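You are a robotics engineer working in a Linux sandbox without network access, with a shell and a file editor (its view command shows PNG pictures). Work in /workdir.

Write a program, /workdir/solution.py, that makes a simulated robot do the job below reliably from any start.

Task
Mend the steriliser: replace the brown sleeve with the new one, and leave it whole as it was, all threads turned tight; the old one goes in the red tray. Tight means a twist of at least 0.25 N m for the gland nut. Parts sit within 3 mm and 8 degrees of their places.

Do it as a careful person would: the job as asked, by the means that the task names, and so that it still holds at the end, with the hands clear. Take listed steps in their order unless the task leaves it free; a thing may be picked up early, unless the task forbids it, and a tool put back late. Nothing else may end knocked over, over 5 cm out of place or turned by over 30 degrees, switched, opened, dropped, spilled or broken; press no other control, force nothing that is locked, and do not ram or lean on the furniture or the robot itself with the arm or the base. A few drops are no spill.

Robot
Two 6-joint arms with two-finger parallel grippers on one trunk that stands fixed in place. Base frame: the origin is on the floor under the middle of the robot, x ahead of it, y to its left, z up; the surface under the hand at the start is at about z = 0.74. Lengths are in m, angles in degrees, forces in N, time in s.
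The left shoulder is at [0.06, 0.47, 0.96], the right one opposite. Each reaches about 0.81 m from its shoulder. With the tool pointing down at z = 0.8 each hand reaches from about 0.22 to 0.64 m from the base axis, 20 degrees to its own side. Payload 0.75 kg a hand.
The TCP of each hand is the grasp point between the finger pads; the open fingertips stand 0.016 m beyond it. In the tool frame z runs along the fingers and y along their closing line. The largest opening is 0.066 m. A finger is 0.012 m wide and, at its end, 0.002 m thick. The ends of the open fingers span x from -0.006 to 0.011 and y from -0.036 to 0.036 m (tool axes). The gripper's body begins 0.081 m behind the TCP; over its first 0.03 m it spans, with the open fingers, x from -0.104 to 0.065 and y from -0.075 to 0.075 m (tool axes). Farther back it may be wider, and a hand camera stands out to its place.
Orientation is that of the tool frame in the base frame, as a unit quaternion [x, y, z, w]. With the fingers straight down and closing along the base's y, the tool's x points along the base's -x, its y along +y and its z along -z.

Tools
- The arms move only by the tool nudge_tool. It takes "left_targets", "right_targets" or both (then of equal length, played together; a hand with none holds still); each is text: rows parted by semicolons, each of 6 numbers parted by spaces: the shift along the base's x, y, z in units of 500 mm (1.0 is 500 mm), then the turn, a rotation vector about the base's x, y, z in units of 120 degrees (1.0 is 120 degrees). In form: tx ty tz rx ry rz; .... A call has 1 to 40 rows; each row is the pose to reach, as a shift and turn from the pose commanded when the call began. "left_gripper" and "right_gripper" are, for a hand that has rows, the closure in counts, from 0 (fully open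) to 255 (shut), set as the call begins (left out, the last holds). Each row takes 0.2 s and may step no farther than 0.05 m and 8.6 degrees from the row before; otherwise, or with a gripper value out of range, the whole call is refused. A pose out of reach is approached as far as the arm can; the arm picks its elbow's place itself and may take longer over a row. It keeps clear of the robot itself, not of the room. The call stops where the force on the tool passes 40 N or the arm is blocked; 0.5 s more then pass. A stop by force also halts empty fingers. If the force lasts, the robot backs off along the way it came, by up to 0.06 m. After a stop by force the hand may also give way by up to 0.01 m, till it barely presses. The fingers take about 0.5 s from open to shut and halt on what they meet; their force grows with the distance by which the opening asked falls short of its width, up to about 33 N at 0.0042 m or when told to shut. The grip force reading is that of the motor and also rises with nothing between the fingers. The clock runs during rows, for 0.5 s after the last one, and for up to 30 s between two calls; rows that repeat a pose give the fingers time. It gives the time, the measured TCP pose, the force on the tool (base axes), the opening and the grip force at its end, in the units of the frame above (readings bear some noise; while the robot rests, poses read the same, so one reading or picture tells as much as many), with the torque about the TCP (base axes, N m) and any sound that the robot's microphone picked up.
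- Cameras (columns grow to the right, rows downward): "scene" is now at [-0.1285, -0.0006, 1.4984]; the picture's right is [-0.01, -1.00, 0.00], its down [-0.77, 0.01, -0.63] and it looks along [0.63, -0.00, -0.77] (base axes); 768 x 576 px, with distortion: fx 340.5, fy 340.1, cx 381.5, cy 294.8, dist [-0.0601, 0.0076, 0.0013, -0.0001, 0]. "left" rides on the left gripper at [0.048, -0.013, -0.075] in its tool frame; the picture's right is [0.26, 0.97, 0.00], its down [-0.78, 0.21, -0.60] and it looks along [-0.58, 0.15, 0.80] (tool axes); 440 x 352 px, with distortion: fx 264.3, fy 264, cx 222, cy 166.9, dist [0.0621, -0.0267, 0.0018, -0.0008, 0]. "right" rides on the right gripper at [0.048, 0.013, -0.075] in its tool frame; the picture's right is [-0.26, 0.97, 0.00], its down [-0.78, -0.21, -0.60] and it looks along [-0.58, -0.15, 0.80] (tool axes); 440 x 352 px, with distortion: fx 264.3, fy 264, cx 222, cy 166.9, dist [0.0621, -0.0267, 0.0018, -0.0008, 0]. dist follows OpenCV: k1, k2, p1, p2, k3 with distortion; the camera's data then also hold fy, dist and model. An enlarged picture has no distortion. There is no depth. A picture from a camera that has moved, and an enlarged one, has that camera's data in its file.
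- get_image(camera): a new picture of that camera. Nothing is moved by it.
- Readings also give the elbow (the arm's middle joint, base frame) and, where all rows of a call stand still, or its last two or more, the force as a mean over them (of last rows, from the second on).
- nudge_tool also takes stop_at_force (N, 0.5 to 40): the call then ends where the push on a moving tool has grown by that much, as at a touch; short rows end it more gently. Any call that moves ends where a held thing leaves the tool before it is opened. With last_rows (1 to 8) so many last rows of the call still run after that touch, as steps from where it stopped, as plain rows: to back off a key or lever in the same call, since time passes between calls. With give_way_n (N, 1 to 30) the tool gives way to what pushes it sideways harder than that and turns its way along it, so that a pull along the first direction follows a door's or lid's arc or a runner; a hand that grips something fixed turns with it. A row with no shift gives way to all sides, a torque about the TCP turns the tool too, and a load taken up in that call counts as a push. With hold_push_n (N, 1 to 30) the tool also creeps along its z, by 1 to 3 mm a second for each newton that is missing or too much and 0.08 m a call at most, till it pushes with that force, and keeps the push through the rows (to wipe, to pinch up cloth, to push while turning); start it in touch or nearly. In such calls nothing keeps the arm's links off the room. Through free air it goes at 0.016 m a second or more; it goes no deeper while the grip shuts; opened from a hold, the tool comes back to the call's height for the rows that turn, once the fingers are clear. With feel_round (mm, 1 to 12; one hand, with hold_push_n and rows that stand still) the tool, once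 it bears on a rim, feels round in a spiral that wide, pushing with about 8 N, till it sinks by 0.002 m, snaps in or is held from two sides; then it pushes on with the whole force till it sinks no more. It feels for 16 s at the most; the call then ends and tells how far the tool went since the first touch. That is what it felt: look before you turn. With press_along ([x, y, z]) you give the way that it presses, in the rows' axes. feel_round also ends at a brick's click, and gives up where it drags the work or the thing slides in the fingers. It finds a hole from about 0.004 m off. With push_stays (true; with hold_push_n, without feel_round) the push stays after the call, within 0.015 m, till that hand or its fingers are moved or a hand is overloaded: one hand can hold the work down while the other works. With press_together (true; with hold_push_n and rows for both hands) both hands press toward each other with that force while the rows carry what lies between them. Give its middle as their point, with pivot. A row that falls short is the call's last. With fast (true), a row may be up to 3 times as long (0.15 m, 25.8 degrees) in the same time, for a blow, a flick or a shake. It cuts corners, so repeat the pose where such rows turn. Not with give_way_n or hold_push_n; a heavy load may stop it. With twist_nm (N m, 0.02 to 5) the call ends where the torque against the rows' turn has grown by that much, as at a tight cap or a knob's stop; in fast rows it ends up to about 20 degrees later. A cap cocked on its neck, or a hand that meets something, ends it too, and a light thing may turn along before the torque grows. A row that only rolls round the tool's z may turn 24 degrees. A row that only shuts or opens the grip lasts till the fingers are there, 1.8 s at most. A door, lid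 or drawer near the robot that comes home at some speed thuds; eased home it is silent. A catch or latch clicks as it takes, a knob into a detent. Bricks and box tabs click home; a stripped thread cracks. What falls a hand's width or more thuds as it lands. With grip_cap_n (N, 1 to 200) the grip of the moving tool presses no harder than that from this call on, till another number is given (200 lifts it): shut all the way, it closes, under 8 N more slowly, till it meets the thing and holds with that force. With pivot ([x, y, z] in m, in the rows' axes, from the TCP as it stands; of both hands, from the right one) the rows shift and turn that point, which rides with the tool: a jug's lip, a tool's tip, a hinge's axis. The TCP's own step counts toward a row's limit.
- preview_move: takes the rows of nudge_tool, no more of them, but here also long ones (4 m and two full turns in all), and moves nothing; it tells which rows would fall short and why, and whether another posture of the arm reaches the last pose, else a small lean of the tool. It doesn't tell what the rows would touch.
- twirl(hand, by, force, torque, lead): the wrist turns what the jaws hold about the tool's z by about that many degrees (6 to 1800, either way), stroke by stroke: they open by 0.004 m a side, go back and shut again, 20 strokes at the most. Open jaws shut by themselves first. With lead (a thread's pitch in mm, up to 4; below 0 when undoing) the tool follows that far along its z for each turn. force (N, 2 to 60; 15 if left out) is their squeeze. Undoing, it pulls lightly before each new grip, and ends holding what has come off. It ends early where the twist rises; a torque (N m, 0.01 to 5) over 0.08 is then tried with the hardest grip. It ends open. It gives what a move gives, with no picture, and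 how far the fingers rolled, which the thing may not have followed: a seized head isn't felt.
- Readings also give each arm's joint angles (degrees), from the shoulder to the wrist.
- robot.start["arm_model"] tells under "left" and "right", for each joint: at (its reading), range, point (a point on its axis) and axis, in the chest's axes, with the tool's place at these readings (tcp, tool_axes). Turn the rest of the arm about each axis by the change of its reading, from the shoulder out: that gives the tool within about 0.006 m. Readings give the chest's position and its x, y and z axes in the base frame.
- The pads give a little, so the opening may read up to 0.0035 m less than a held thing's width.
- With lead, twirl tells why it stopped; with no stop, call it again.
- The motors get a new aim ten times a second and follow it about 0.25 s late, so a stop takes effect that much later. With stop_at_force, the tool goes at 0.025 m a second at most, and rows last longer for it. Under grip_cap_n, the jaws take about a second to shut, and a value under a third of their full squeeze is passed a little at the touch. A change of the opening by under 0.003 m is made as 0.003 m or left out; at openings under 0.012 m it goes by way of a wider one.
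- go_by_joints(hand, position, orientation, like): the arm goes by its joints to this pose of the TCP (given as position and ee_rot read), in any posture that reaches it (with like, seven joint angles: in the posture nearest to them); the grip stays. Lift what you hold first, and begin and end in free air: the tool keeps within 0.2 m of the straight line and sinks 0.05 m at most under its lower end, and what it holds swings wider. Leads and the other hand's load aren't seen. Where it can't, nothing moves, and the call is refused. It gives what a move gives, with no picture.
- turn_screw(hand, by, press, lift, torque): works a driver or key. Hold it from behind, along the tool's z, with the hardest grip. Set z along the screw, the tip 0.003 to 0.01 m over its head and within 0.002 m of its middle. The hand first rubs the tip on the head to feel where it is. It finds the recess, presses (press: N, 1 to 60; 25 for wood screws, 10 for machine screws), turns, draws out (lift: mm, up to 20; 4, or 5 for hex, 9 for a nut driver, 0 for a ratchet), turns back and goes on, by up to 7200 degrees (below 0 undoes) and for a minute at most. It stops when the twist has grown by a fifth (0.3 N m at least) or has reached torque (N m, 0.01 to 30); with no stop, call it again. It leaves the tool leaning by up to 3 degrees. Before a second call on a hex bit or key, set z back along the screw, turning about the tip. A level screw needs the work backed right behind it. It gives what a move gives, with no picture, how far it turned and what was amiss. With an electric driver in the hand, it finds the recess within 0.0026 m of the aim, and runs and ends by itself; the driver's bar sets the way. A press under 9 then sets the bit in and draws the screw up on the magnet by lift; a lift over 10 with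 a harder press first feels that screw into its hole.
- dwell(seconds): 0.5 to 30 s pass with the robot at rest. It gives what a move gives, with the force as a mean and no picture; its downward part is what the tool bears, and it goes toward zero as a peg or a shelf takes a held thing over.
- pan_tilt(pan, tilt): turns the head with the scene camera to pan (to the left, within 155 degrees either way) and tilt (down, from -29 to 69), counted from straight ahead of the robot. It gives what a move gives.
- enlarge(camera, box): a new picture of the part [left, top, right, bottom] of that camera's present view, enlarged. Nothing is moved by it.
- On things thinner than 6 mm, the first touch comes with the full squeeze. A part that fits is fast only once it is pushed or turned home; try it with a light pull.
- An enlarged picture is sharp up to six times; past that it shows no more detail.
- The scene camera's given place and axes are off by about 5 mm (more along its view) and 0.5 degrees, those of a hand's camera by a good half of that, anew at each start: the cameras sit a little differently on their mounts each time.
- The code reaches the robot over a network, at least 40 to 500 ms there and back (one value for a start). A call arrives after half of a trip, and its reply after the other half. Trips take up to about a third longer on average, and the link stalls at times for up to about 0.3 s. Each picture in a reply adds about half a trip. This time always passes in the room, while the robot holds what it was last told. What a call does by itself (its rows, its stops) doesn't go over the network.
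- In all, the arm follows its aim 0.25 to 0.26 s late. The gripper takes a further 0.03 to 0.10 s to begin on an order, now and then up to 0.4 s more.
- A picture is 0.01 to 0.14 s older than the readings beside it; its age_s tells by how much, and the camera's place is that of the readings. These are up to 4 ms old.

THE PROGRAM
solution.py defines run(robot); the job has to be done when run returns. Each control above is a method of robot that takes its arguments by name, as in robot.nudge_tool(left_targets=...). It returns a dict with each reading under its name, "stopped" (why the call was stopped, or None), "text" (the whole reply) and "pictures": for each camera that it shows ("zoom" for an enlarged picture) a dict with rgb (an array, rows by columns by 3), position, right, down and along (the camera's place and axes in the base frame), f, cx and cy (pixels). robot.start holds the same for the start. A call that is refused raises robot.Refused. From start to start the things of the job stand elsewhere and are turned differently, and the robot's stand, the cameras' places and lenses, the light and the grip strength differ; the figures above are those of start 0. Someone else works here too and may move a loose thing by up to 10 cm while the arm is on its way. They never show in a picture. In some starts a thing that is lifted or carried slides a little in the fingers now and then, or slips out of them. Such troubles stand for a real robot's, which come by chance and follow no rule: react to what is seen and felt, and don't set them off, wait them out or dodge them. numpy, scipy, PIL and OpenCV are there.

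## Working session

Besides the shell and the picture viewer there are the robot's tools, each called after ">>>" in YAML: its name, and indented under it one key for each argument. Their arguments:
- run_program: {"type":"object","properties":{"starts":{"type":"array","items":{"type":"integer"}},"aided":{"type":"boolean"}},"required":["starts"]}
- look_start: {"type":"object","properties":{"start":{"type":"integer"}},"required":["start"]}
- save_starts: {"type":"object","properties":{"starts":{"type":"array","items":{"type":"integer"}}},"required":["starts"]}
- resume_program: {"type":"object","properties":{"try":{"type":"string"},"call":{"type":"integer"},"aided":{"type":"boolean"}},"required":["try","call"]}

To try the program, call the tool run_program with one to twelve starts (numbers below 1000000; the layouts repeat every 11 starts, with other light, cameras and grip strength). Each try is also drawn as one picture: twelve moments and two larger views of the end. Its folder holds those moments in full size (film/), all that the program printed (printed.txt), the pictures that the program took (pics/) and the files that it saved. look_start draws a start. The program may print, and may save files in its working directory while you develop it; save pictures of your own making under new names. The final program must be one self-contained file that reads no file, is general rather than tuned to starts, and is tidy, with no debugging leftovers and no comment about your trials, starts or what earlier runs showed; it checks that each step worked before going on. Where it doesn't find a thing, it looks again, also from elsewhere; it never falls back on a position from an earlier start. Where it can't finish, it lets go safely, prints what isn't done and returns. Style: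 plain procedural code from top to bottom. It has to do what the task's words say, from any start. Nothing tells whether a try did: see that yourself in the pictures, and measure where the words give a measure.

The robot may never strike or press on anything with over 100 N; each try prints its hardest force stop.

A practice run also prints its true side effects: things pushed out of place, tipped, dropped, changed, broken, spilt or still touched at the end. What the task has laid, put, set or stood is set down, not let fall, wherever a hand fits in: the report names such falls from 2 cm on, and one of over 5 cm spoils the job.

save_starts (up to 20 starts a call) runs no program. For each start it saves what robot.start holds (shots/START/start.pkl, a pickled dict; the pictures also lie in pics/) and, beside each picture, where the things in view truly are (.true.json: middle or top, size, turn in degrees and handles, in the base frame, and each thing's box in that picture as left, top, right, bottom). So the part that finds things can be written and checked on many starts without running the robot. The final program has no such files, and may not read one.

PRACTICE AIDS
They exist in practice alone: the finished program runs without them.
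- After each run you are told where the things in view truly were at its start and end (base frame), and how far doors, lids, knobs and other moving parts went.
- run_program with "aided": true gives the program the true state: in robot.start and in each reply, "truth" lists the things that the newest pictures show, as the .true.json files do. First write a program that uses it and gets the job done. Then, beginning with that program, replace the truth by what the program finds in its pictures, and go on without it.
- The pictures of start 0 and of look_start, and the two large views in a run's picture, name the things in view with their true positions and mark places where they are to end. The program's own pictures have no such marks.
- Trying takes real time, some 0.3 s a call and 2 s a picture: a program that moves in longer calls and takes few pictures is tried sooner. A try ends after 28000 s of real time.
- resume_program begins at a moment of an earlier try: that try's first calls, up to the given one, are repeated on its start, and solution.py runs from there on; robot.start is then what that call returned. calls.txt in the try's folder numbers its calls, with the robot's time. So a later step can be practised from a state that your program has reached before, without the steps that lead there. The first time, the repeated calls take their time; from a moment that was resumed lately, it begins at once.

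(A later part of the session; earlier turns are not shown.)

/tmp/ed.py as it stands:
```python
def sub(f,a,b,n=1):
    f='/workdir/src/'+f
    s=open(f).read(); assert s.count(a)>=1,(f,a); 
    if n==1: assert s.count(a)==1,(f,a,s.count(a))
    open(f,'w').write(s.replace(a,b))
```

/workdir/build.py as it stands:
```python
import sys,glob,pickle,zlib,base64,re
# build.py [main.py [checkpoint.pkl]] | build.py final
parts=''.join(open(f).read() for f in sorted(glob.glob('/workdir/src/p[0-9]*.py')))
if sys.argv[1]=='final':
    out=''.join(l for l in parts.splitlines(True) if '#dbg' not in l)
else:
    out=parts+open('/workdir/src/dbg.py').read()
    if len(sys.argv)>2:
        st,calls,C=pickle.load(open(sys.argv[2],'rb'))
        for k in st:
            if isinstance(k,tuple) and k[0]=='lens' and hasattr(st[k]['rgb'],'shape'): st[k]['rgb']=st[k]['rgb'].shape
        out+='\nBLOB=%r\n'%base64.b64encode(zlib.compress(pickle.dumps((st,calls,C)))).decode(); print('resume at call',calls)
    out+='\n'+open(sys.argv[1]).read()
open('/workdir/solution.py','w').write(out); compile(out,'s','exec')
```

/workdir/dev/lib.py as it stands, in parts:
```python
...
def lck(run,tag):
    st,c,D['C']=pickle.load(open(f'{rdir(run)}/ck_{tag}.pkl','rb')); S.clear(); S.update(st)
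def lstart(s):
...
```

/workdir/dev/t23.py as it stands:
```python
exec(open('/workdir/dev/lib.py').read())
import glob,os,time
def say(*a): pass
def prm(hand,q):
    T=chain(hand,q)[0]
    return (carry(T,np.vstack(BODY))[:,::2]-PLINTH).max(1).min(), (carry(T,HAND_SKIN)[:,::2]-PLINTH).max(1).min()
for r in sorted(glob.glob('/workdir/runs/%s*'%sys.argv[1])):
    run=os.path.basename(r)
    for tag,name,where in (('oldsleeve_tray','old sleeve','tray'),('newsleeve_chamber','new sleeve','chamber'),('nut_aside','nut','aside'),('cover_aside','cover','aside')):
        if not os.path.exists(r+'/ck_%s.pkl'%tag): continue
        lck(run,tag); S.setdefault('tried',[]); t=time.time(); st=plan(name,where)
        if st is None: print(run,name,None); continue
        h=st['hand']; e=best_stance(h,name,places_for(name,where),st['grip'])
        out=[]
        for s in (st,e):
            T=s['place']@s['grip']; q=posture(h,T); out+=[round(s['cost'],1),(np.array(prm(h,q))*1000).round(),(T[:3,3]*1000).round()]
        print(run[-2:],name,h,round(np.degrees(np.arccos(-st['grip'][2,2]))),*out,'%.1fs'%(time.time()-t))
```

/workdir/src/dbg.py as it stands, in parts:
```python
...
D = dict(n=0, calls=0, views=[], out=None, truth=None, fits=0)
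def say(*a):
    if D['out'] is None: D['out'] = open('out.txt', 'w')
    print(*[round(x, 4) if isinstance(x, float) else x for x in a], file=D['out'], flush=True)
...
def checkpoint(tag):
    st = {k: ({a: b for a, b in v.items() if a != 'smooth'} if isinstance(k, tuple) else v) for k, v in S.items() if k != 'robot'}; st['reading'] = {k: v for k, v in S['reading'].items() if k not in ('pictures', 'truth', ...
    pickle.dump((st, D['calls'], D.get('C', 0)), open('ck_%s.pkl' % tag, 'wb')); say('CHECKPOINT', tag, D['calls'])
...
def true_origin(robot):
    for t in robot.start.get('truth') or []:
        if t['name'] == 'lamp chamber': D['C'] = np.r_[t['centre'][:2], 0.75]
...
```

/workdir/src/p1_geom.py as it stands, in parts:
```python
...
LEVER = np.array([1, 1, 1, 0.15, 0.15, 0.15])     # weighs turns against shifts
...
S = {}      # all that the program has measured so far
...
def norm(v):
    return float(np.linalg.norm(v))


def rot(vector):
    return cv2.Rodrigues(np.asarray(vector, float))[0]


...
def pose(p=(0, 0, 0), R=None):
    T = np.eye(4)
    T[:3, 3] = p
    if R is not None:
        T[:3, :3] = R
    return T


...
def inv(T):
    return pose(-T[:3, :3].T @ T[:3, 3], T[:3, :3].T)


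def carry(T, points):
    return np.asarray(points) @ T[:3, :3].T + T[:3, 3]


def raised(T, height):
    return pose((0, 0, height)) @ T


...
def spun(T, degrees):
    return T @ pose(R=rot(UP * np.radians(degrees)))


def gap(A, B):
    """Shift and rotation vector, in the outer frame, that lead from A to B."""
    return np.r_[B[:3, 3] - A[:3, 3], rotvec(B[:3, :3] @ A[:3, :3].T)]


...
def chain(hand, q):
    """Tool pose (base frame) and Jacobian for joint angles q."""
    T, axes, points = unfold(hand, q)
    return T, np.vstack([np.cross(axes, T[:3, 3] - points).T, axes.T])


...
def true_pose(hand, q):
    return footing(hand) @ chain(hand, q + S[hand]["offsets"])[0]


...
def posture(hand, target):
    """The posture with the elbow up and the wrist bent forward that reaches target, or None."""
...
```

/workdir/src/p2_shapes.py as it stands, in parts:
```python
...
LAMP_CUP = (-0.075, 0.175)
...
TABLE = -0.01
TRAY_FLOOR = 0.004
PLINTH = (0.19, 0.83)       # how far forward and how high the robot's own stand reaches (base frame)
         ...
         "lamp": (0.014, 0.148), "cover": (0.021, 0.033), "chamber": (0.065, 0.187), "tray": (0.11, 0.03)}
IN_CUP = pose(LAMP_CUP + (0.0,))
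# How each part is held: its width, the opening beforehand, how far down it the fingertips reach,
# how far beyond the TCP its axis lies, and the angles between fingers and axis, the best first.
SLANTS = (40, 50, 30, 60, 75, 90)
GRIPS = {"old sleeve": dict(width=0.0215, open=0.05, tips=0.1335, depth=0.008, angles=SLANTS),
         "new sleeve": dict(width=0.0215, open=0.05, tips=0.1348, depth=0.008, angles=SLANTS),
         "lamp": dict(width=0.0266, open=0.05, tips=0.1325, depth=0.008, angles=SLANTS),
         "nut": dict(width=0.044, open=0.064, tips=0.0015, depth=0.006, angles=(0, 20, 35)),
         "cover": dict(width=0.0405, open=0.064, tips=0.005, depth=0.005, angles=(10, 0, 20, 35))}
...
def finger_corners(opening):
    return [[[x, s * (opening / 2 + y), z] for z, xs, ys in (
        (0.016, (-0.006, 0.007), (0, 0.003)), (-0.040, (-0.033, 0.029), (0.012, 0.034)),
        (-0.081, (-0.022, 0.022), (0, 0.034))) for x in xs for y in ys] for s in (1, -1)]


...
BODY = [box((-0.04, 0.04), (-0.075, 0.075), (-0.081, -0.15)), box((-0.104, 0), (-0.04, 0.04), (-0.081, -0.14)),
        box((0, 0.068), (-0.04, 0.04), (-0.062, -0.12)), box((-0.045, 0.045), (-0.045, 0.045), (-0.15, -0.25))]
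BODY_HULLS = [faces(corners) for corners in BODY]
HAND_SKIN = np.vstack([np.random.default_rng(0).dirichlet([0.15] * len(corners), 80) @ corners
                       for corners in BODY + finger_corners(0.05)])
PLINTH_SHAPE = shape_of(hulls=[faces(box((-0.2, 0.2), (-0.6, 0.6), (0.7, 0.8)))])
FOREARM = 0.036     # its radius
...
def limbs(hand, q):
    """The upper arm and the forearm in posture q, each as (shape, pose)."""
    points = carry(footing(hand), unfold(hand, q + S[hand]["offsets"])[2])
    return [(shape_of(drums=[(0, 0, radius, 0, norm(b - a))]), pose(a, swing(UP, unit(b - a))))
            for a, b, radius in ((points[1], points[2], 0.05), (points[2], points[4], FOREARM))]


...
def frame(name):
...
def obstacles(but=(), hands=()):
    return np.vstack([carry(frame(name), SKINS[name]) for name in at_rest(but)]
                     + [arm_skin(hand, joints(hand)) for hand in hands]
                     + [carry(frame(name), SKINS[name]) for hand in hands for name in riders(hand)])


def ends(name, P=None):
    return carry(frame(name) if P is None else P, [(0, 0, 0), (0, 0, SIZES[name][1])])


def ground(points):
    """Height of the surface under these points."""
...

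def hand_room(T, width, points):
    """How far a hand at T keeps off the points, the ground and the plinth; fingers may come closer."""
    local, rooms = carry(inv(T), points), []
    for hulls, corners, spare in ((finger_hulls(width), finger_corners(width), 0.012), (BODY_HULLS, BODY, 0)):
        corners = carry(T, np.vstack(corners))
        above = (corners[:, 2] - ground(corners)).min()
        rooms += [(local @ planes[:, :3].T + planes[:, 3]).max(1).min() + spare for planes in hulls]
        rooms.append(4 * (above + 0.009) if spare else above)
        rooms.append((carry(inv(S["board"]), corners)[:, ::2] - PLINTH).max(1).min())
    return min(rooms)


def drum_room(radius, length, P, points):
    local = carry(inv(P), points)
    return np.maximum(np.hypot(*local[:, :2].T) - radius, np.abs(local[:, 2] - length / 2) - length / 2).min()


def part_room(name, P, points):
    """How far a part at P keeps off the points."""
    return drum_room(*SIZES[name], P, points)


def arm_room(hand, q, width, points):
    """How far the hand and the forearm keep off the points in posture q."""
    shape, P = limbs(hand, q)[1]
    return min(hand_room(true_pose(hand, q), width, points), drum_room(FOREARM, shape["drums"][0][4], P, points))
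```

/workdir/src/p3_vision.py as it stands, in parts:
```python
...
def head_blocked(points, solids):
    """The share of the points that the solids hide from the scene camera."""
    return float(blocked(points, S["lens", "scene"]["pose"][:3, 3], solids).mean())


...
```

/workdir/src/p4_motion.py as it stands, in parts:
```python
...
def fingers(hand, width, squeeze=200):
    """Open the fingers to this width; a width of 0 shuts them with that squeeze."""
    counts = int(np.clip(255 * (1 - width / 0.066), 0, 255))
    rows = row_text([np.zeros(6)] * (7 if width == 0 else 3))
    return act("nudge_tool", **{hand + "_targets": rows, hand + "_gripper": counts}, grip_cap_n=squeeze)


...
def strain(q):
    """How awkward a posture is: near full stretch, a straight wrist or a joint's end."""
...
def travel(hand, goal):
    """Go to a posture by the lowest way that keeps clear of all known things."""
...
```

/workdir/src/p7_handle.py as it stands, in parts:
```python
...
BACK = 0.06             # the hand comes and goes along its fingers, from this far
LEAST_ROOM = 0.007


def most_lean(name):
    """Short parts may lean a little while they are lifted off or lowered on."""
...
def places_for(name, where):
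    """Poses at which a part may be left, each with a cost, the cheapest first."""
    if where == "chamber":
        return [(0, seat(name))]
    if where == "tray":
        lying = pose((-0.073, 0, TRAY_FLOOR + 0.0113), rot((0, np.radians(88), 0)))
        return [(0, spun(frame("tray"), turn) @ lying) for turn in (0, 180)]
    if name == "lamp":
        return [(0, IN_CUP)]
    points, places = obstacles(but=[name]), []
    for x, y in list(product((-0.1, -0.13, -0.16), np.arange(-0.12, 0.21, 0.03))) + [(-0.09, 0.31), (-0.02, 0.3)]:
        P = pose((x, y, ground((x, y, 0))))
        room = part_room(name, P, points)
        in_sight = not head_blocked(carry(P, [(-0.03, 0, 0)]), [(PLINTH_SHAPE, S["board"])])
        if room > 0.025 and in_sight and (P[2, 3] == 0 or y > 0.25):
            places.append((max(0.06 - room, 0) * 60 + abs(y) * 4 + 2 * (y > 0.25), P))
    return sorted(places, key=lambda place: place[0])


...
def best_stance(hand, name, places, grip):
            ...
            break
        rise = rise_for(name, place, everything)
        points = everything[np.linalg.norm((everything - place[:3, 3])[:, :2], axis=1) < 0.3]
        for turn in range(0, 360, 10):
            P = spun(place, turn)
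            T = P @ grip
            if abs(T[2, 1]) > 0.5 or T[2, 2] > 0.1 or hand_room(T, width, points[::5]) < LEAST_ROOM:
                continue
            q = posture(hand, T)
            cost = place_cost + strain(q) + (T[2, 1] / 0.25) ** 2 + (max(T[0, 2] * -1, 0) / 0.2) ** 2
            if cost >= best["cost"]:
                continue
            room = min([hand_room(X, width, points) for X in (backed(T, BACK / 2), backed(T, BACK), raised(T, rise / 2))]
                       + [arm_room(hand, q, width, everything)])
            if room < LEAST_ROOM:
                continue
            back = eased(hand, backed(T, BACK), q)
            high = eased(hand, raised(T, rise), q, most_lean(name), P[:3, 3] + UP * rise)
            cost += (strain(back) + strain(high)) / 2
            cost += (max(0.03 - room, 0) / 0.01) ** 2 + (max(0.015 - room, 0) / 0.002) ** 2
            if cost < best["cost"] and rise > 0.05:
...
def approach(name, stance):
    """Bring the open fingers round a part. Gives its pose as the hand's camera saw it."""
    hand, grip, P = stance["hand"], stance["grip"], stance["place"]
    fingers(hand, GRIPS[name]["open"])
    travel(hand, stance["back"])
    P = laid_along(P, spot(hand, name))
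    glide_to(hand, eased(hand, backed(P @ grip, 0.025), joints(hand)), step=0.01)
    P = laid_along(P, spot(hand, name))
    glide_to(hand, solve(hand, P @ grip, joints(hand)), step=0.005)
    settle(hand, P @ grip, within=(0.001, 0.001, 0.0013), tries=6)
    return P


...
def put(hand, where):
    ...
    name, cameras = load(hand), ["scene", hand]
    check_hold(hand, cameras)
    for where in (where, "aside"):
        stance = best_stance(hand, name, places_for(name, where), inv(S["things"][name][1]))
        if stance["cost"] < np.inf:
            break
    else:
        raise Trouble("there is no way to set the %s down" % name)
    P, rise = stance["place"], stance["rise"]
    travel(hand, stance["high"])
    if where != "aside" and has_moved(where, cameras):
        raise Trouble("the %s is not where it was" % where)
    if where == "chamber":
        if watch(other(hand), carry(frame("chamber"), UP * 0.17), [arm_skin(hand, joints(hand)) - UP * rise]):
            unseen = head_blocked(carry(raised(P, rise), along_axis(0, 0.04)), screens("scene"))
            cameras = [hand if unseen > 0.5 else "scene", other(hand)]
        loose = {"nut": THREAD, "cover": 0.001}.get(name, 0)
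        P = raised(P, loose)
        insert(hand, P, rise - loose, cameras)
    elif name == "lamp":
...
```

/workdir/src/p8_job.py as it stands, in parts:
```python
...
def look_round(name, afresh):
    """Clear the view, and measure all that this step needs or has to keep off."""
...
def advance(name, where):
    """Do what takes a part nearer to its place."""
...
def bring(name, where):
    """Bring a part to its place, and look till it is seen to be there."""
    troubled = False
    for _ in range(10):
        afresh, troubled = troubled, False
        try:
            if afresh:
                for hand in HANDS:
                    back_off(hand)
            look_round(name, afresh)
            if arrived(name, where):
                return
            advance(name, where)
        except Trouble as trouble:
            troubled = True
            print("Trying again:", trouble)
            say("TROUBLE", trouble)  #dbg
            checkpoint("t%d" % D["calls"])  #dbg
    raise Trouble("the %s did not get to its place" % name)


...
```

```bash
cd /workdir && cat > /tmp/e1.py <<'E'
exec(open('/tmp/ed.py').read())
sub('p2_shapes.py','''HAND_SKIN = np.vstack([np.random.default_rng(0).dirichlet([0.15] * len(corners), 80) @ corners
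                       for corners in BODY + finger_corners(0.05)])
''','''HAND_SKIN = np.vstack(BODY + [np.random.default_rng(0).dirichlet([0.15] * len(corners), 80) @ corners
                              for corners in BODY + finger_corners(0.05)])
''')
sub('p2_shapes.py','''def hand_room(T, width, points):
    """How far a hand at T keeps off the points, the ground and the plinth; fingers may come closer."""
    local, rooms = carry(inv(T), points), []
''','''def plinth_room(T):
    """How far a hand at T, in the base frame, keeps off the robot's own stand."""
    return (carry(T, HAND_SKIN)[:, ::2] - PLINTH).max(1).min()


def hand_room(T, width, points):
    """How far a hand at T keeps off the points, the ground and the plinth; fingers may come closer."""
    local, rooms = carry(inv(T), points), [plinth_room(inv(S["board"]) @ T)]
''')
sub('p2_shapes.py','''        rooms.append((carry(inv(S["board"]), corners)[:, ::2] - PLINTH).max(1).min())
''','')
sub('p2_shapes.py','''    """How far the hand and the forearm keep off the points in posture q."""
    shape, P = limbs(hand, q)[1]
    return min(hand_room(true_pose(hand, q), width, points), drum_room(FOREARM, shape["drums"][0][4], P, points))
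''','''    """How far the hand and the forearm keep off the points in posture q.

    The robot guards its plinth by the pose that it reads, so that pose must be clear too.
    """
    shape, P = limbs(hand, q)[1]
    return min(hand_room(true_pose(hand, q), width, points), plinth_room(chain(hand, q)[0]),
               drum_room(FOREARM, shape["drums"][0][4], P, points))
''')
sub('p2_shapes.py','''IN_CUP = pose(LAMP_CUP + (0.0,))
''','''IN_CUP = pose(LAMP_CUP + (0.0,))
LYING = pose((-0.073, 0, 0.0113), rot((0, np.radians(88), 0)))      # a sleeve on its side, from under its middle
''')
sub('p7_handle.py','''        lying = pose((-0.073, 0, TRAY_FLOOR + 0.0113), rot((0, np.radians(88), 0)))
        return [(0, spun(frame("tray"), turn) @ lying) for turn in (0, 180)]
    if name == "lamp":
        return [(0, IN_CUP)]
    points, places = obstacles(but=[name]), []
    for x, y in list(product((-0.1, -0.13, -0.16), np.arange(-0.12, 0.21, 0.03))) + [(-0.09, 0.31), (-0.02, 0.3)]:
        P = pose((x, y, ground((x, y, 0))))
        room = part_room(name, P, points)
        in_sight = not head_blocked(carry(P, [(-0.03, 0, 0)]), [(PLINTH_SHAPE, S["board"])])
        if room > 0.025 and in_sight and (P[2, 3] == 0 or y > 0.25):
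            places.append((max(0.06 - room, 0) * 60 + abs(y) * 4 + 2 * (y > 0.25), P))
    return sorted(places, key=lambda place: place[0])
''','''        return [(0, spun(raised(frame("tray"), TRAY_FLOOR), turn) @ LYING) for turn in (0, 180)]
    if name == "lamp":
        return [(0, IN_CUP)]
    points, ways, places = obstacles(but=[name]), [(0, np.eye(4))], []
    if "sleeve" in name:
        ways = [(8, np.eye(4))] + [(0, spun(np.eye(4), turn) @ LYING) for turn in (0, 90, 180, 270)]
    for (x, y), (cost, way) in product(SPOTS, ways):
        level = TABLE if y > 0.25 else 0.0
        P = pose((x, y, level)) @ way
        room = part_room(name, P, points)
        in_sight = not head_blocked(ends(name, P) * (1, 1, 0) + (-0.03, 0, level), [(PLINTH_SHAPE, S["board"])])
        if room > 0.025 and in_sight and np.abs(ground(ends(name, P)) - level).max() < 0.001:
            places.append((cost + max(0.06 - room, 0) * 60 + abs(y) * 4 + 2 * (y > 0.25), P))
    return sorted(places, key=lambda place: place[0])
''')
sub('p7_handle.py','''LEAST_ROOM = 0.007
''','''LEAST_ROOM = 0.007
# Where parts may be put aside: on the near half of the board, or on the table to its left.
SPOTS = list(product((-0.1, -0.13, -0.16), np.arange(-0.12, 0.21, 0.03))) + [(-0.09, 0.31), (-0.02, 0.3)]
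''')
sub('p7_handle.py','''            q = posture(hand, T)
            cost = place_cost + strain(q) + (T[2, 1] / 0.25) ** 2 + (max(T[0, 2] * -1, 0) / 0.2) ** 2
            if cost >= best["cost"]:
                continue
''','''            q, failures = posture(hand, T), sum(norm(gap(T, X) * LEVER) < 0.04 for X in S["failed"])
            cost = place_cost + strain(q) + (T[2, 1] / 0.25) ** 2 + (min(T[0, 2], 0) / 0.2) ** 2 + 2 * failures
            if cost >= best["cost"] or failures > 2:
                continue
''')
sub('p7_handle.py','''    fingers(hand, GRIPS[name]["open"])
    travel(hand, stance["back"])
''','''    S["trying"] = [P @ grip]
    fingers(hand, GRIPS[name]["open"])
    travel(hand, stance["back"])
''')
sub('p7_handle.py','''    P, rise = stance["place"], stance["rise"]
    travel(hand, stance["high"])
''','''    P, rise = stance["place"], stance["rise"]
    S["trying"] = [P @ stance["grip"]]
    travel(hand, stance["high"])
''')
sub('p8_job.py','''    """Bring a part to its place, and look till it is seen to be there."""
    troubled = False
    for _ in range(10):
        afresh, troubled = troubled, False
''','''    """Bring a part to its place, and look till it is seen to be there; stances that fail are shunned."""
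    troubled, S["failed"] = False, []
    for _ in range(10):
        afresh, troubled, S["trying"] = troubled, False, []
''')
sub('p8_job.py','''            troubled = True
''','''            troubled = True
            S["failed"] += S["trying"]
''')
E
python3 /tmp/e1.py && sed -i "s/S.setdefault('tried',\[\])/S.setdefault('failed',[])/" dev/t23.py && sed -i "s/S.clear(); S.update(st)$/S.clear(); S.update(st); S.setdefault('failed',[])/" dev/lib.py && cat dev/t21.py && python3 dev/t23.py 033_start6
```

```text
exec(open('/workdir/dev/lib.py').read())
import time,os
rng=np.random.default_rng(int(sys.argv[1])); say=lambda *a: None
for run in sys.argv[2:]:
  for name,tag in (('nut','nut_chamber'),('cover','cover_chamber'),('lamp','lamp_chamber'),('new sleeve','newsleeve_chamber')):
    if not os.path.exists(rdir(run)+'/ck_%s.pkl'%tag): continue
    lck(run,tag); P0=frame(name); res=[]; t0=time.time()
    while len(res)<6:
        a=rng.uniform(0,6.28); xy=P0[:2,3]+rng.uniform(.05,.1)*np.array([np.cos(a),np.sin(a)])
        P=pose(np.r_[xy,ground(np.r_[xy,0])]); bx=carry(inv(S['board']),P[:3,3])[0]
        room=part_room(name,P,obstacles(but=[name]))
        if room<.008 or P[2,3]>0.001 or bx<.225 or bx>.56: continue
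        note(name,'board',P); st=plan(name,'chamber'); aside=''
        if st is None: st=plan(name,'aside'); aside='A'
        res.append('%s%s'%(aside,'%.0f'%st['cost']) if st else 'NONE(%d,%d,r%d,bx%d)'%(*(xy*1000),room*1000,bx*1000))
    print(run[-2:],name,res,'%.0fs'%(time.time()-t0),flush=True)
60 old sleeve right 90 2.4 [163. 163.] [  35. -198.   27.] 1.6 [163. 163.] [  35. -195.   28.] 0.8s
60 new sleeve left 30 0.7 [114. 114.] [ -2. 179. 151.] 0.5 [109. 109.] [ -4.   4. 171.] 2.5s
60 nut left 0 1.0 [130. 130.] [ -0.   0. 154.] 3.5 [96. 96.] [-20. 300.   8.] 1.9s
60 cover right 10 0.8 [142. 141.] [ -0.  -1. 176.] 2.4 [26. 26.] [-129.   60.   22.] 8.3s
61 old sleeve right 90 2.2 [136. 136.] [ -96. -195.   28.] 1.7 [136. 136.] [ -96. -194.   28.] 1.2s
61 new sleeve left 30 0.1 [206. 206.] [ 39. 103. 151.] 0.6 [179. 179.] [ -4.   3. 171.] 1.7s
61 nut left 0 1.1 [220. 220.] [ -0.   0. 154.] 1.0 [60. 60.] [-160.   90.   18.] 1.3s
61 cover left 10 0.7 [207. 207.] [ -1.   1. 176.] 0.0 [47. 47.] [-161.    1.   22.] 1.2s
62 old sleeve right 90 4.1 [52. 52.] [ -96. -188.   28.] 1.7 [215. 215.] [  37. -194.   28.] 1.0s
62 new sleeve left 40 0.4 [213. 213.] [ 98.  -7. 151.] 1.3 [137. 137.] [ -4.   5. 170.] 1.6s
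62 nut left 0 0.2 [163. 163.] [ -0.  -0. 154.] 2.1 [18. 18.] [-160.   90.   17.] 1.5s
62 cover left 10 0.7 [165. 165.] [ -1.   1. 176.] 0.8 [27. 27.] [-160.    1.   22.] 2.2s
63 old sleeve right 90 2.8 [206. 206.] [  35. -199.   28.] 1.6 [207. 207.] [  36. -195.   29.] 0.7s
63 new sleeve left 40 1.2 [168. 165.] [ 16. 247. 151.] 0.7 [143. 143.] [ -4.   3. 170.] 1.6s
63 nut right 0 1.3 [164. 164.] [ -0.   0. 154.] 4.1 [36. 36.] [-130.   90.   18.] 2.7s
63 cover right 10 0.7 [164. 164.] [ -1.  -1. 176.] 0.1 [39. 39.] [-130.   -1.   22.] 1.7s
64 old sleeve right 90 3.9 [29. 29.] [ -96. -197.   28.] 1.6 [163. 163.] [  38. -194.   28.] 0.4s
64 new sleeve left 30 0.0 [86. 71.] [-88. -42. 152.] 0.5 [125. 125.] [ -1.   3. 171.] 2.2s
64 nut left 0 0.6 [135. 135.] [  0.   0. 154.] 3.2 [101. 101.] [-20. 300.   8.] 1.4s
64 cover left 10 0.7 [142. 140.] [ -1.   1. 176.] 2.3 [26. 26.] [-129.   61.   22.] 7.6s
65 old sleeve right 75 2.7 [148. 148.] [ -2. -12. 162.] 2.4 [43. 43.] [-100. -193.   28.] 3.9s
65 nut left 0 0.7 [171. 171.] [  0.   0. 154.] 2.5 [23. 23.] [-160.  -90.   18.] 1.0s
65 cover left 10 0.7 [166. 166.] [ -1.   1. 176.] 1.6 [35. 35.] [-131.   90.   22.] 4.9s
```

```bash
cd /workdir && cat > dev/m24.py <<'E'
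run_=run; bring_=bring; get_ready_=get_ready
D['forced']=set()
def bring(name,where):
    checkpoint('%s_%s_%d'%(name.replace(' ',''),where,D['calls'])); say('=====',name,where)
    if 'sleeve' in name and name not in D['forced']:
        D['forced'].add(name); S['failed']=[]
        try:
            look_round(name,False); advance(name,'aside')
        except Trouble as t: say('TROUBLE forced',t)
        checkpoint('laid_%s'%name[:3])
    bring_(name,where)
def run(robot):
    true_origin(robot); D['draw']=False
    run_(robot); checkpoint('end')
E
python3 build.py dev/m24.py
```

```text
(no output)
```

>>> run_program:
  starts: [65,56,57,61]
  aided: true

```text
start 65: the program ran to its end; ended at 1073 s after 532 calls; force stops 0; side effects: none; picture: runs/034_start65/film.png
truly, at the start (base frame, m): new sleeve middle [0.339, 0.062, 0.823], turned 97.0 degrees; gland nut middle [0.436, 0.06, 0.9], turned -90.0 degrees; lamp cover middle [0.436, 0.06, 0.921], turned -90.0 degrees; scrap top [0.406, -0.135, 0.754], turned -90.0 degrees; lamp chamber middle [0.436, 0.06, 0.822], turned -90.0 degrees; beige work board middle [0.391, 0.06, 0.775], turned -90.0 degrees; red tray middle [0.406, -0.135, 0.765], turned -90.0 degrees; blue water sample middle [0.397, -0.295, 0.754], turned -178.0 degrees; brown sample box left front ear middle [0.309, -0.382, 0.741], turned to -0.0 degrees (shut 90.0, open 0.0); brown sample box left side middle [0.399, -0.382, 0.741], turned to 0.0 degrees (shut 90.0, open 0.0)
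truly, at the end (base frame, m): new sleeve middle [0.432, 0.06, 0.842], turned 43.0 degrees; gland nut middle [0.432, 0.061, 0.9], turned 162.0 degrees; lamp cover middle [0.432, 0.061, 0.921], turned -93.0 degrees; brown sleeve middle [0.407, -0.139, 0.768], turned -89.0 degrees; scrap top [0.406, -0.134, 0.754], turned -90.0 degrees; brown sample box inner wall middle [0.262, -0.485, 0.741], turned to 0.0 degrees (shut 90.0, open 0.0); brown sample box wall top middle [0.286, -0.485, 0.741], turned to -0.0 degrees (shut 90.0, open 0.0); brown sample box front wall middle [0.311, -0.485, 0.741], turned to -0.0 degrees (shut 90.0, open 0.0); brown sample box left front ear middle [0.309, -0.382, 0.741], turned to -0.0 degrees (shut 90.0, open 0.0); brown sample box middle [0.399, -0.485, 0.741], turned -90.0 degrees; brown sample box right front ear middle [0.309, -0.588, 0.741], turned to -0.0 degrees (shut 90.0, open 0.0); brown sample box left side middle [0.399, -0.382, 0.741], turned to 0.0 degrees (shut 90.0, open 0.0); blue water sample middle [0.397, -0.295, 0.754], turned -178.0 degrees; brown sample box right side middle [0.4, -0.588, 0.741], turned to 0.0 degrees (shut 90.0, open 0.0); brown sample box back wall middle [0.488, -0.485, 0.741], turned to -0.0 degrees (shut 90.0, open 0.0); red water sample middle [0.337, -0.685, 0.754], turned 174.0 degrees
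truly, parts that move: brown sample box left front ear turns from 90 (shut) to 0 (open) degrees: -0 at the start, -0 to -0 on the way, -0 at the end; brown sample box left side turns from 90 (shut) to 0 (open) degrees: 0 at the start, 0 to 0 on the way, 0 at the end; brown sample box inner wall turns from 90 (shut) to 0 (open) degrees: 0 at the start, 0 to 0 on the way, 0 at the end; brown sample box wall top turns from 90 (shut) to 0 (open) degrees: -0 at the start, -0 to -0 on the way, -0 at the end; brown sample box front wall turns from 90 (shut) to 0 (open) degrees: -0 at the start, -0 to -0 on the way, -0 at the end; brown sample box right front ear turns from 90 (shut) to 0 (open) degrees: -0 at the start, -0 to -0 on the way, -0 at the end; brown sample box right side turns from 90 (shut) to 0 (open) degrees: 0 at the start, 0 to 0 on the way, 0 at the end; brown sample box back wall turns from 90 (shut) to 0 (open) degrees: -0 at the start, -0 to -0 on the way, -0 at the end
The steriliser is mended.

start 56: the program ran to its end; ended at 667 s after 359 calls; force stops 0; side effects: none; picture: runs/034_start56/film.png
truly, at the start (base frame, m): new sleeve middle [0.548, 0.157, 0.794], turned 67.0 degrees; gland nut middle [0.386, 0.11, 0.9], turned -90.0 degrees; lamp cover middle [0.386, 0.11, 0.921], turned -90.0 degrees; scrap top [0.356, -0.085, 0.754], turned -90.0 degrees; lamp chamber middle [0.386, 0.11, 0.822], turned -90.0 degrees; red tray middle [0.356, -0.085, 0.765], turned -90.0 degrees; beige work board middle [0.341, 0.11, 0.775], turned -90.0 degrees; blue water sample middle [0.346, -0.245, 0.754], turned -178.0 degrees; steriliser leaflet middle [0.664, 0.082, 0.873], turned -82.0 degrees; brown sample box left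 front ear middle [0.259, -0.332, 0.741], turned to -0.0 degrees (shut 90.0, open 0.0); brown sample box left side middle [0.349, -0.332, 0.741], turned to 0.0 degrees (shut 90.0, open 0.0)
truly, at the end (base frame, m): new sleeve middle [0.548, 0.157, 0.794], turned 67.0 degrees; lamp tube middle [0.311, 0.285, 0.824], turned -60.0 degrees; gland nut middle [0.369, 0.411, 0.753], turned 13.0 degrees; lamp cover middle [0.29, 0.203, 0.766], turned -140.0 degrees; brown sleeve middle [0.256, 0.182, 0.764], turned 41.0 degrees; scrap top [0.356, -0.085, 0.754], turned -90.0 degrees; brown sample box front wall middle [0.261, -0.435, 0.741], turned to -0.0 degrees (shut 90.0, open 0.0); brown sample box wall top middle [0.236, -0.435, 0.741], turned to -0.0 degrees (shut 90.0, open 0.0); brown sample box inner wall middle [0.212, -0.435, 0.741], turned to 0.0 degrees (shut 90.0, open 0.0); brown sample box middle [0.349, -0.435, 0.741], turned -90.0 degrees; brown sample box right front ear middle [0.259, -0.538, 0.741], turned to -0.0 degrees (shut 90.0, open 0.0); brown sample box left front ear middle [0.259, -0.332, 0.741], turned to -0.0 degrees (shut 90.0, open 0.0); brown sample box right side middle [0.349, -0.538, 0.741], turned to 0.0 degrees (shut 90.0, open 0.0); brown sample box left side middle [0.349, -0.332, 0.741], turned to 0.0 degrees (shut 90.0, open 0.0); red water sample middle [0.286, -0.635, 0.754], turned 174.0 degrees; brown sample box back wall middle [0.438, -0.435, 0.741], turned to -0.0 degrees (shut 90.0, open 0.0)
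truly, parts that move: brown sample box left front ear turns from 90 (shut) to 0 (open) degrees: -0 at the start, -0 to -0 on the way, -0 at the end; brown sample box left side turns from 90 (shut) to 0 (open) degrees: 0 at the start, 0 to 0 on the way, 0 at the end; brown sample box front wall turns from 90 (shut) to 0 (open) degrees: -0 at the start, -0 to -0 on the way, -0 at the end; brown sample box wall top turns from 90 (shut) to 0 (open) degrees: -0 at the start, -0 to -0 on the way, -0 at the end; brown sample box inner wall turns from 90 (shut) to 0 (open) degrees: 0 at the start, 0 to 0 on the way, 0 at the end; brown sample box right front ear turns from 90 (shut) to 0 (open) degrees: -0 at the start, -0 to -0 on the way, -0 at the end; brown sample box right side turns from 90 (shut) to 0 (open) degrees: 0 at the start, 0 to 0 on the way, 0 at the end; brown sample box back wall turns from 90 (shut) to 0 (open) degrees: -0 at the start, -0 to -0 on the way, -0 at the end
Trying again: the old sleeve cannot be reached
Trying again: the old sleeve cannot be reached
Trying again: the old sleeve cannot be reached
Trying again: the old sleeve cannot be reached
Trying again: the old sleeve cannot be reached
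Trying again: the old sleeve cannot be reached
Trying again: the old sleeve cannot be reached
Trying again: the old sleeve cannot be reached
Trying again: the old sleeve cannot be reached
Trying again: the old sleeve cannot be reached
Stopped: the old sleeve did not get to its place
Not done: lay the brown sleeve in the red tray; fit the new sleeve; tighten the gland nut; put the lamp back; press the cover on; see that the brown sleeve still lies in the tray

start 57: the program ran to its end; ended at 665 s after 377 calls; force stops 0; side effects: none; picture: runs/034_start57/film.png
truly, at the start (base frame, m): new sleeve middle [0.538, 0.267, 0.823], turned 131.0 degrees; gland nut middle [0.436, 0.16, 0.9], turned -90.0 degrees; lamp cover middle [0.436, 0.16, 0.921], turned -90.0 degrees; scrap top [0.406, -0.035, 0.754], turned -90.0 degrees; red tray middle [0.406, -0.035, 0.765], turned -90.0 degrees; lamp chamber middle [0.436, 0.16, 0.822], turned -90.0 degrees; blue water sample middle [0.396, -0.195, 0.754], turned -178.0 degrees; beige work board middle [0.391, 0.16, 0.775], turned -90.0 degrees; brown sample box left front ear middle [0.309, -0.282, 0.741], turned to -0.0 degrees (shut 90.0, open 0.0); brown sample box left side middle [0.399, -0.282, 0.741], turned to 0.0 degrees (shut 90.0, open 0.0)
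truly, at the end (base frame, m): new sleeve middle [0.538, 0.267, 0.823], turned 131.0 degrees; lamp tube middle [0.362, 0.335, 0.824], turned -33.0 degrees; gland nut middle [0.275, 0.249, 0.763], turned -14.0 degrees; lamp cover middle [0.305, 0.161, 0.766], turned -129.0 degrees; brown sleeve middle [0.336, 0.118, 0.763], turned -40.0 degrees; scrap top [0.406, -0.035, 0.754], turned -90.0 degrees; brown sample box inner wall middle [0.262, -0.385, 0.741], turned to 0.0 degrees (shut 90.0, open 0.0); brown sample box wall top middle [0.286, -0.385, 0.741], turned to -0.0 degrees (shut 90.0, open 0.0); brown sample box front wall middle [0.311, -0.385, 0.741], turned to -0.0 degrees (shut 90.0, open 0.0); brown sample box right front ear middle [0.309, -0.488, 0.741], turned to -0.0 degrees (shut 90.0, open 0.0); red water sample middle [0.336, -0.585, 0.754], turned 174.0 degrees; brown sample box middle [0.399, -0.385, 0.741], turned -90.0 degrees; brown sample box right side middle [0.399, -0.488, 0.741], turned to 0.0 degrees (shut 90.0, open 0.0); brown sample box left front ear middle [0.309, -0.282, 0.741], turned to -0.0 degrees (shut 90.0, open 0.0); brown sample box left side middle [0.399, -0.282, 0.741], turned to 0.0 degrees (shut 90.0, open 0.0); brown sample box back wall middle [0.488, -0.385, 0.741], turned to -0.0 degrees (shut 90.0, open 0.0)
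truly, parts that move: brown sample box left front ear turns from 90 (shut) to 0 (open) degrees: -0 at the start, -0 to -0 on the way, -0 at the end; brown sample box left side turns from 90 (shut) to 0 (open) degrees: 0 at the start, 0 to 0 on the way, 0 at the end; brown sample box left back ear turns from 90 (shut) to 0 (open) degrees: 0 at the start, 0 to 0 on the way, 0 at the end; brown sample box inner wall turns from 90 (shut) to 0 (open) degrees: 0 at the start, 0 to 0 on the way, 0 at the end; brown sample box right front ear turns from 90 (shut) to 0 (open) degrees: -0 at the start, -0 to -0 on the way, -0 at the end; brown sample box wall top turns from 90 (shut) to 0 (open) degrees: -0 at the start, -0 to -0 on the way, -0 at the end; brown sample box front wall turns from 90 (shut) to 0 (open) degrees: -0 at the start, -0 to -0 on the way, -0 at the end; brown sample box right side turns from 90 (shut) to 0 (open) degrees: 0 at the start, 0 to 0 on the way, 0 at the end
Trying again: the old sleeve cannot be reached
Trying again: the old sleeve cannot be reached
Trying again: the old sleeve cannot be reached
Trying again: the old sleeve cannot be reached
Trying again: the old sleeve cannot be reached
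Trying again: the old sleeve cannot be reached
Trying again: the old sleeve cannot be reached
Trying again: the old sleeve cannot be reached
Trying again: the old sleeve cannot be reached
Trying again: the old sleeve cannot be reached
Stopped: the old sleeve did not get to its place
Not done: lay the brown sleeve in the red tray; fit the new sleeve; tighten the gland nut; put the lamp back; press the cover on; see that the brown sleeve still lies in the tray

start 61: the program ran to its end; ended at 925 s after 526 calls; force stops 0; side effects: none; picture: runs/034_start61/film.png
truly, at the start (base frame, m): new sleeve middle [0.528, 0.211, 0.823], turned -168.0 degrees; gland nut middle [0.486, 0.11, 0.9], turned -90.0 degrees; lamp cover middle [0.486, 0.11, 0.921], turned -90.0 degrees; scrap top [0.456, -0.085, 0.754], turned -90.0 degrees; red tray middle [0.456, -0.085, 0.765], turned -90.0 degrees; lamp chamber middle [0.486, 0.11, 0.822], turned -90.0 degrees; beige work board middle [0.441, 0.11, 0.775], turned -90.0 degrees; blue water sample middle [0.447, -0.245, 0.754], turned -178.0 degrees; brown sample box left front ear middle [0.359, -0.332, 0.741], turned to -0.0 degrees (shut 90.0, open 0.0); brown sample box left side middle [0.449, -0.332, 0.741], turned to 0.0 degrees (shut 90.0, open 0.0)
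truly, at the end (base frame, m): new sleeve middle [0.484, 0.111, 0.842], turned 173.0 degrees; gland nut middle [0.485, 0.11, 0.9], turned -72.0 degrees; lamp cover middle [0.485, 0.11, 0.921], turned -102.0 degrees; brown sleeve middle [0.456, -0.087, 0.768], turned 90.0 degrees; scrap top [0.456, -0.085, 0.754], turned -90.0 degrees; brown sample box inner wall middle [0.312, -0.435, 0.741], turned to 0.0 degrees (shut 90.0, open 0.0); brown sample box wall top middle [0.336, -0.435, 0.741], turned to -0.0 degrees (shut 90.0, open 0.0); brown sample box front wall middle [0.361, -0.435, 0.741], turned to -0.0 degrees (shut 90.0, open 0.0); brown sample box right front ear middle [0.359, -0.538, 0.741], turned to -0.0 degrees (shut 90.0, open 0.0); brown sample box left front ear middle [0.359, -0.332, 0.741], turned to -0.0 degrees (shut 90.0, open 0.0); brown sample box middle [0.449, -0.435, 0.741], turned -90.0 degrees; brown sample box right side middle [0.45, -0.538, 0.741], turned to 0.0 degrees (shut 90.0, open 0.0); red water sample middle [0.387, -0.635, 0.754], turned 174.0 degrees; brown sample box left side middle [0.449, -0.332, 0.741], turned to 0.0 degrees (shut 90.0, open 0.0); blue water sample middle [0.447, -0.245, 0.754], turned -178.0 degrees
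truly, parts that move: brown sample box left front ear turns from 90 (shut) to 0 (open) degrees: -0 at the start, -0 to -0 on the way, -0 at the end; brown sample box left side turns from 90 (shut) to 0 (open) degrees: 0 at the start, 0 to 0 on the way, 0 at the end; brown sample box inner wall turns from 90 (shut) to 0 (open) degrees: 0 at the start, 0 to 0 on the way, 0 at the end; brown sample box wall top turns from 90 (shut) to 0 (open) degrees: -0 at the start, -0 to -0 on the way, -0 at the end; brown sample box front wall turns from 90 (shut) to 0 (open) degrees: -0 at the start, -0 to -0 on the way, -0 at the end; brown sample box right front ear turns from 90 (shut) to 0 (open) degrees: -0 at the start, -0 to -0 on the way, -0 at the end; brown sample box right side turns from 90 (shut) to 0 (open) degrees: 0 at the start, 0 to 0 on the way, 0 at the end; brown sample box back wall turns from 90 (shut) to 0 (open) degrees: -0 at the start, -0 to -0 on the way, -0 at the end
The steriliser is mended.
```

```bash
cd /workdir; for s in 56 57 65 61; do echo == $s; sed -n '/===== old sleeve tray/,/CHECKPOINT laid_old/p' runs/034_start$s/out.txt | grep -v "^settle\|^ \[" | cut -c1-200 | tail -12; sed -n '/CHECKPOINT laid_old/,$p' runs/034_start$s/out.txt | grep "match old" | head -2 | cut -c1-200; done
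```

```text
== 56
match old sleeve [(206, 166, 0.88), (207, 69, 0.77)] 0.85 moved [ 1.6   2.74 -0.23  0.76 -0.33 -0.  ] ERR [ 0.8  0.6 -1.2] tilt 0.6/1
travel right 11 0.004 13
  #208 t399 nudge_ r  p [-101.1   -7.1  179.2] F [2.0, 3.0, 0.8] Tz 0.03 o 0.022 32.8
match old sleeve [(209, 191, 0.91), (210, 70, 0.74)] 0.87 moved [ 0.01 -0.68 -0.3  -0.18 -0.1  -0.  ] ERR [ 0.2  0.8 -1. ] tilt 0.3/0
  #211 t402 nudge_ r  p [-99.6  -5.1 160.5] F [0.3, 0.7, 0.0] Tz 0.01 o 0.022 32.7
  #212 t404 nudge_ r  p [-99.8  -4.8 150.7] F [0.2, 1.8, 1.9] Tz 0.06 o 0.022 32.4
lower 0.5619
  #213 t405 nudge_ r  p [-100.2   -4.5  149.4] F [-0.8, -2.8, 3.9] Tz 0.05 o 0.022 33.8
  #214 t406 nudge_ r  p [-100.7   -4.2  149.4] F [0.8, 1.4, 0.5] Tz 0.01 o 0.022 33.3
  #215 t408 nudge_ r {'right_gripper': 61, 'grip_cap_n': 200} p [-100.9   -4.1  149.4] F [0.0, 1.1, 0.8] Tz 0.01 o 0.0499 0.1
  #216 t410 nudge_ r  p [-99.5 -42.7 189.7] F [1.6, 2.9, 0.2] Tz -0.07 o 0.0499 0.1
CHECKPOINT laid_old 216
match old sleeve [(220, 260, 0.11)] 0.11 moved [ 1.1   2.83  0.06 -0.03 -0.   -0.  ] ERR [ 31.1 -69.1  59.1] tilt 0.0/88
match old sleeve [(222, 259, 0.18)] 0.18 moved [16.49  3.14  2.85 10.65 -3.46 -0.07] ERR [ 42.1 -82.3  60.5] tilt 11.2/88
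== 57
match old sleeve [(224, 204, 0.85), (225, 77, 0.76)] 0.83 moved [ 0.06  0.42  0.71  0.02 -0.46 -0.01] ERR [-0.8 -0.3 -0.6] tilt 0.6/1
travel left 6 0.0014 15
  #226 t415 nudge_ l  p [-160.3  -87.7  179.8] F [2.6, -2.4, 0.4] Tz -0.08 o 0.0213 32.8
match old sleeve [(227, 215, 0.9), (228, 76, 0.69)] 0.85 moved [ 0.83  0.51 -1.15  0.25 -0.24 -0.  ] ERR [ 0.1 -0.3  0.1] tilt 0.2/0
  #229 t418 nudge_ l  p [-159.7  -84.2  162.7] F [-0.3, -1.1, -0.2] Tz 0.07 o 0.0213 32.4
  #230 t420 nudge_ l  p [-159.9  -85.8  150.6] F [0.0, 0.2, 5.5] Tz -0.07 o 0.0213 33.0
lower -0.0156
  #231 t421 nudge_ l  p [-160.2  -86.4  150.7] F [0.4, 0.7, 6.6] Tz -0.06 o 0.0213 32.3
  #232 t423 nudge_ l  p [-160.5  -86.7  150.6] F [1.5, -0.9, 0.5] Tz -0.03 o 0.0213 32.5
  #233 t424 nudge_ l {'left_gripper': 61, 'grip_cap_n': 200} p [-160.5  -86.7  150.6] F [0.7, -1.2, -0.4] Tz -0.01 o 0.0504 0.1
  #234 t426 nudge_ l  p [-166.3  -56.3  203.8] F [2.4, -3.4, 0.5] Tz 0.0 o 0.0504 0.0
CHECKPOINT laid_old 234
match old sleeve [(238, 281, 0.09)] 0.09 moved [-5.93 -3.   -0.27 -0.01 -0.02  0.  ] ERR [-66.  -51.   59.7] tilt 0.0/88
match old sleeve [(240, 281, 0.15)] 0.15 moved [ 24.27  -1.34   4.31   8.93 -10.21   0.01] ERR [-48.6 -60.6  62.3] tilt 13.6/88
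== 65
lower -0.8021
  #232 t470 nudge_ r  p [-166.9   -3.9  149.3] F [-1.1, -0.5, 3.7] Tz -0.12 o 0.0216 32.3
  #233 t471 nudge_ r  p [-167.5   -3.6  149.4] F [-0.4, -2.1, -0.9] Tz 0.09 o 0.0216 33.4
  #234 t473 nudge_ r {'right_gripper': 61, 'grip_cap_n': 200} p [-166.4   -3.3  150.4] F [0.0, 2.7, -0.2] Tz -0.1 o 0.0504 0.1
  #235 t476 nudge_ r  p [-197.4  -27.8  197.8] F [1.1, 3.8, -0.8] Tz 0.05 o 0.0504 0.1
CHECKPOINT laid_old 235
===== old sleeve tray
match chamber [(530, 604, 0.7)] 0.7 moved [ 0.03  0.03 -0.   -0.    0.   -0.01] 
match tray [(531, 182, 0.63)] 0.63 moved [-0.01 -0.01  0.    0.   -0.    0.  ] 
match old sleeve [(532, 228, 0.84)] 0.84 moved [ 0.02  0.09  0.1   0.   -0.07  0.02] ERR [-0.8  0.4  0.1] tilt 88.2/88
confirm old sleeve 0.8364 0.8985
CHECKPOINT end 532
match old sleeve [(239, 253, 0.88)] 0.88 moved [-0.28  2.46 -0.68  0.12 -0.12 -2.79] ERR [ 0.6  0.3 -0.7] tilt 0.2/0
match old sleeve [(246, 169, 0.87)] 0.87 moved [-0.43 -3.08 -1.35 -0.82  0.15 -0.  ] ERR [ 0.3 -1.7 -2. ] tilt 0.7/0
== 61
lower 1.2824
  #224 t388 nudge_ l  p [-160.7  -86.3  151.5] F [0.9, -0.5, 1.1] Tz -0.06 o 0.0215 33.1
  #225 t389 nudge_ l  p [-161.   -86.2  151.3] F [-0.5, 0.2, -1.3] Tz 0.01 o 0.0215 33.1
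  #226 t390 nudge_ l {'left_gripper': 61, 'grip_cap_n': 200} p [-160.8  -86.2  151.3] F [0.3, -0.3, -0.6] Tz 0.0 o 0.0505 0.0
  #227 t393 nudge_ l  p [-172.9  -59.3  203.9] F [1.2, -2.7, 0.4] Tz 0.03 o 0.0505 0.0
CHECKPOINT laid_old 227
===== old sleeve tray
match chamber [(524, 536, 0.72)] 0.72 moved [ 0.05  0.06 -0.01  0.    0.    0.01] 
match tray [(525, 176, 0.98)] 0.98 moved [ 0.03  0.01  0.   -0.   -0.   -0.  ] 
match old sleeve [(526, 205, 0.89)] 0.89 moved [ 0.1  -0.03  0.16  0.   -0.1   0.01] ERR [-0.6 -0.1 -0. ] tilt 88.2/88
confirm old sleeve 0.8912 1.0
CHECKPOINT end 526
match old sleeve [(231, 227, 0.87)] 0.87 moved [-0.92 -0.31 -0.62  0.09 -0.16 -0.31] ERR [-0.1 -0.4 -0.6] tilt 0.2/0
match old sleeve [(238, 129, 0.83)] 0.83 moved [-2.05 -0.08 -1.4   0.27 -0.44  0.  ] ERR [-2.7 -0.8 -2. ] tilt 0.7/0
```

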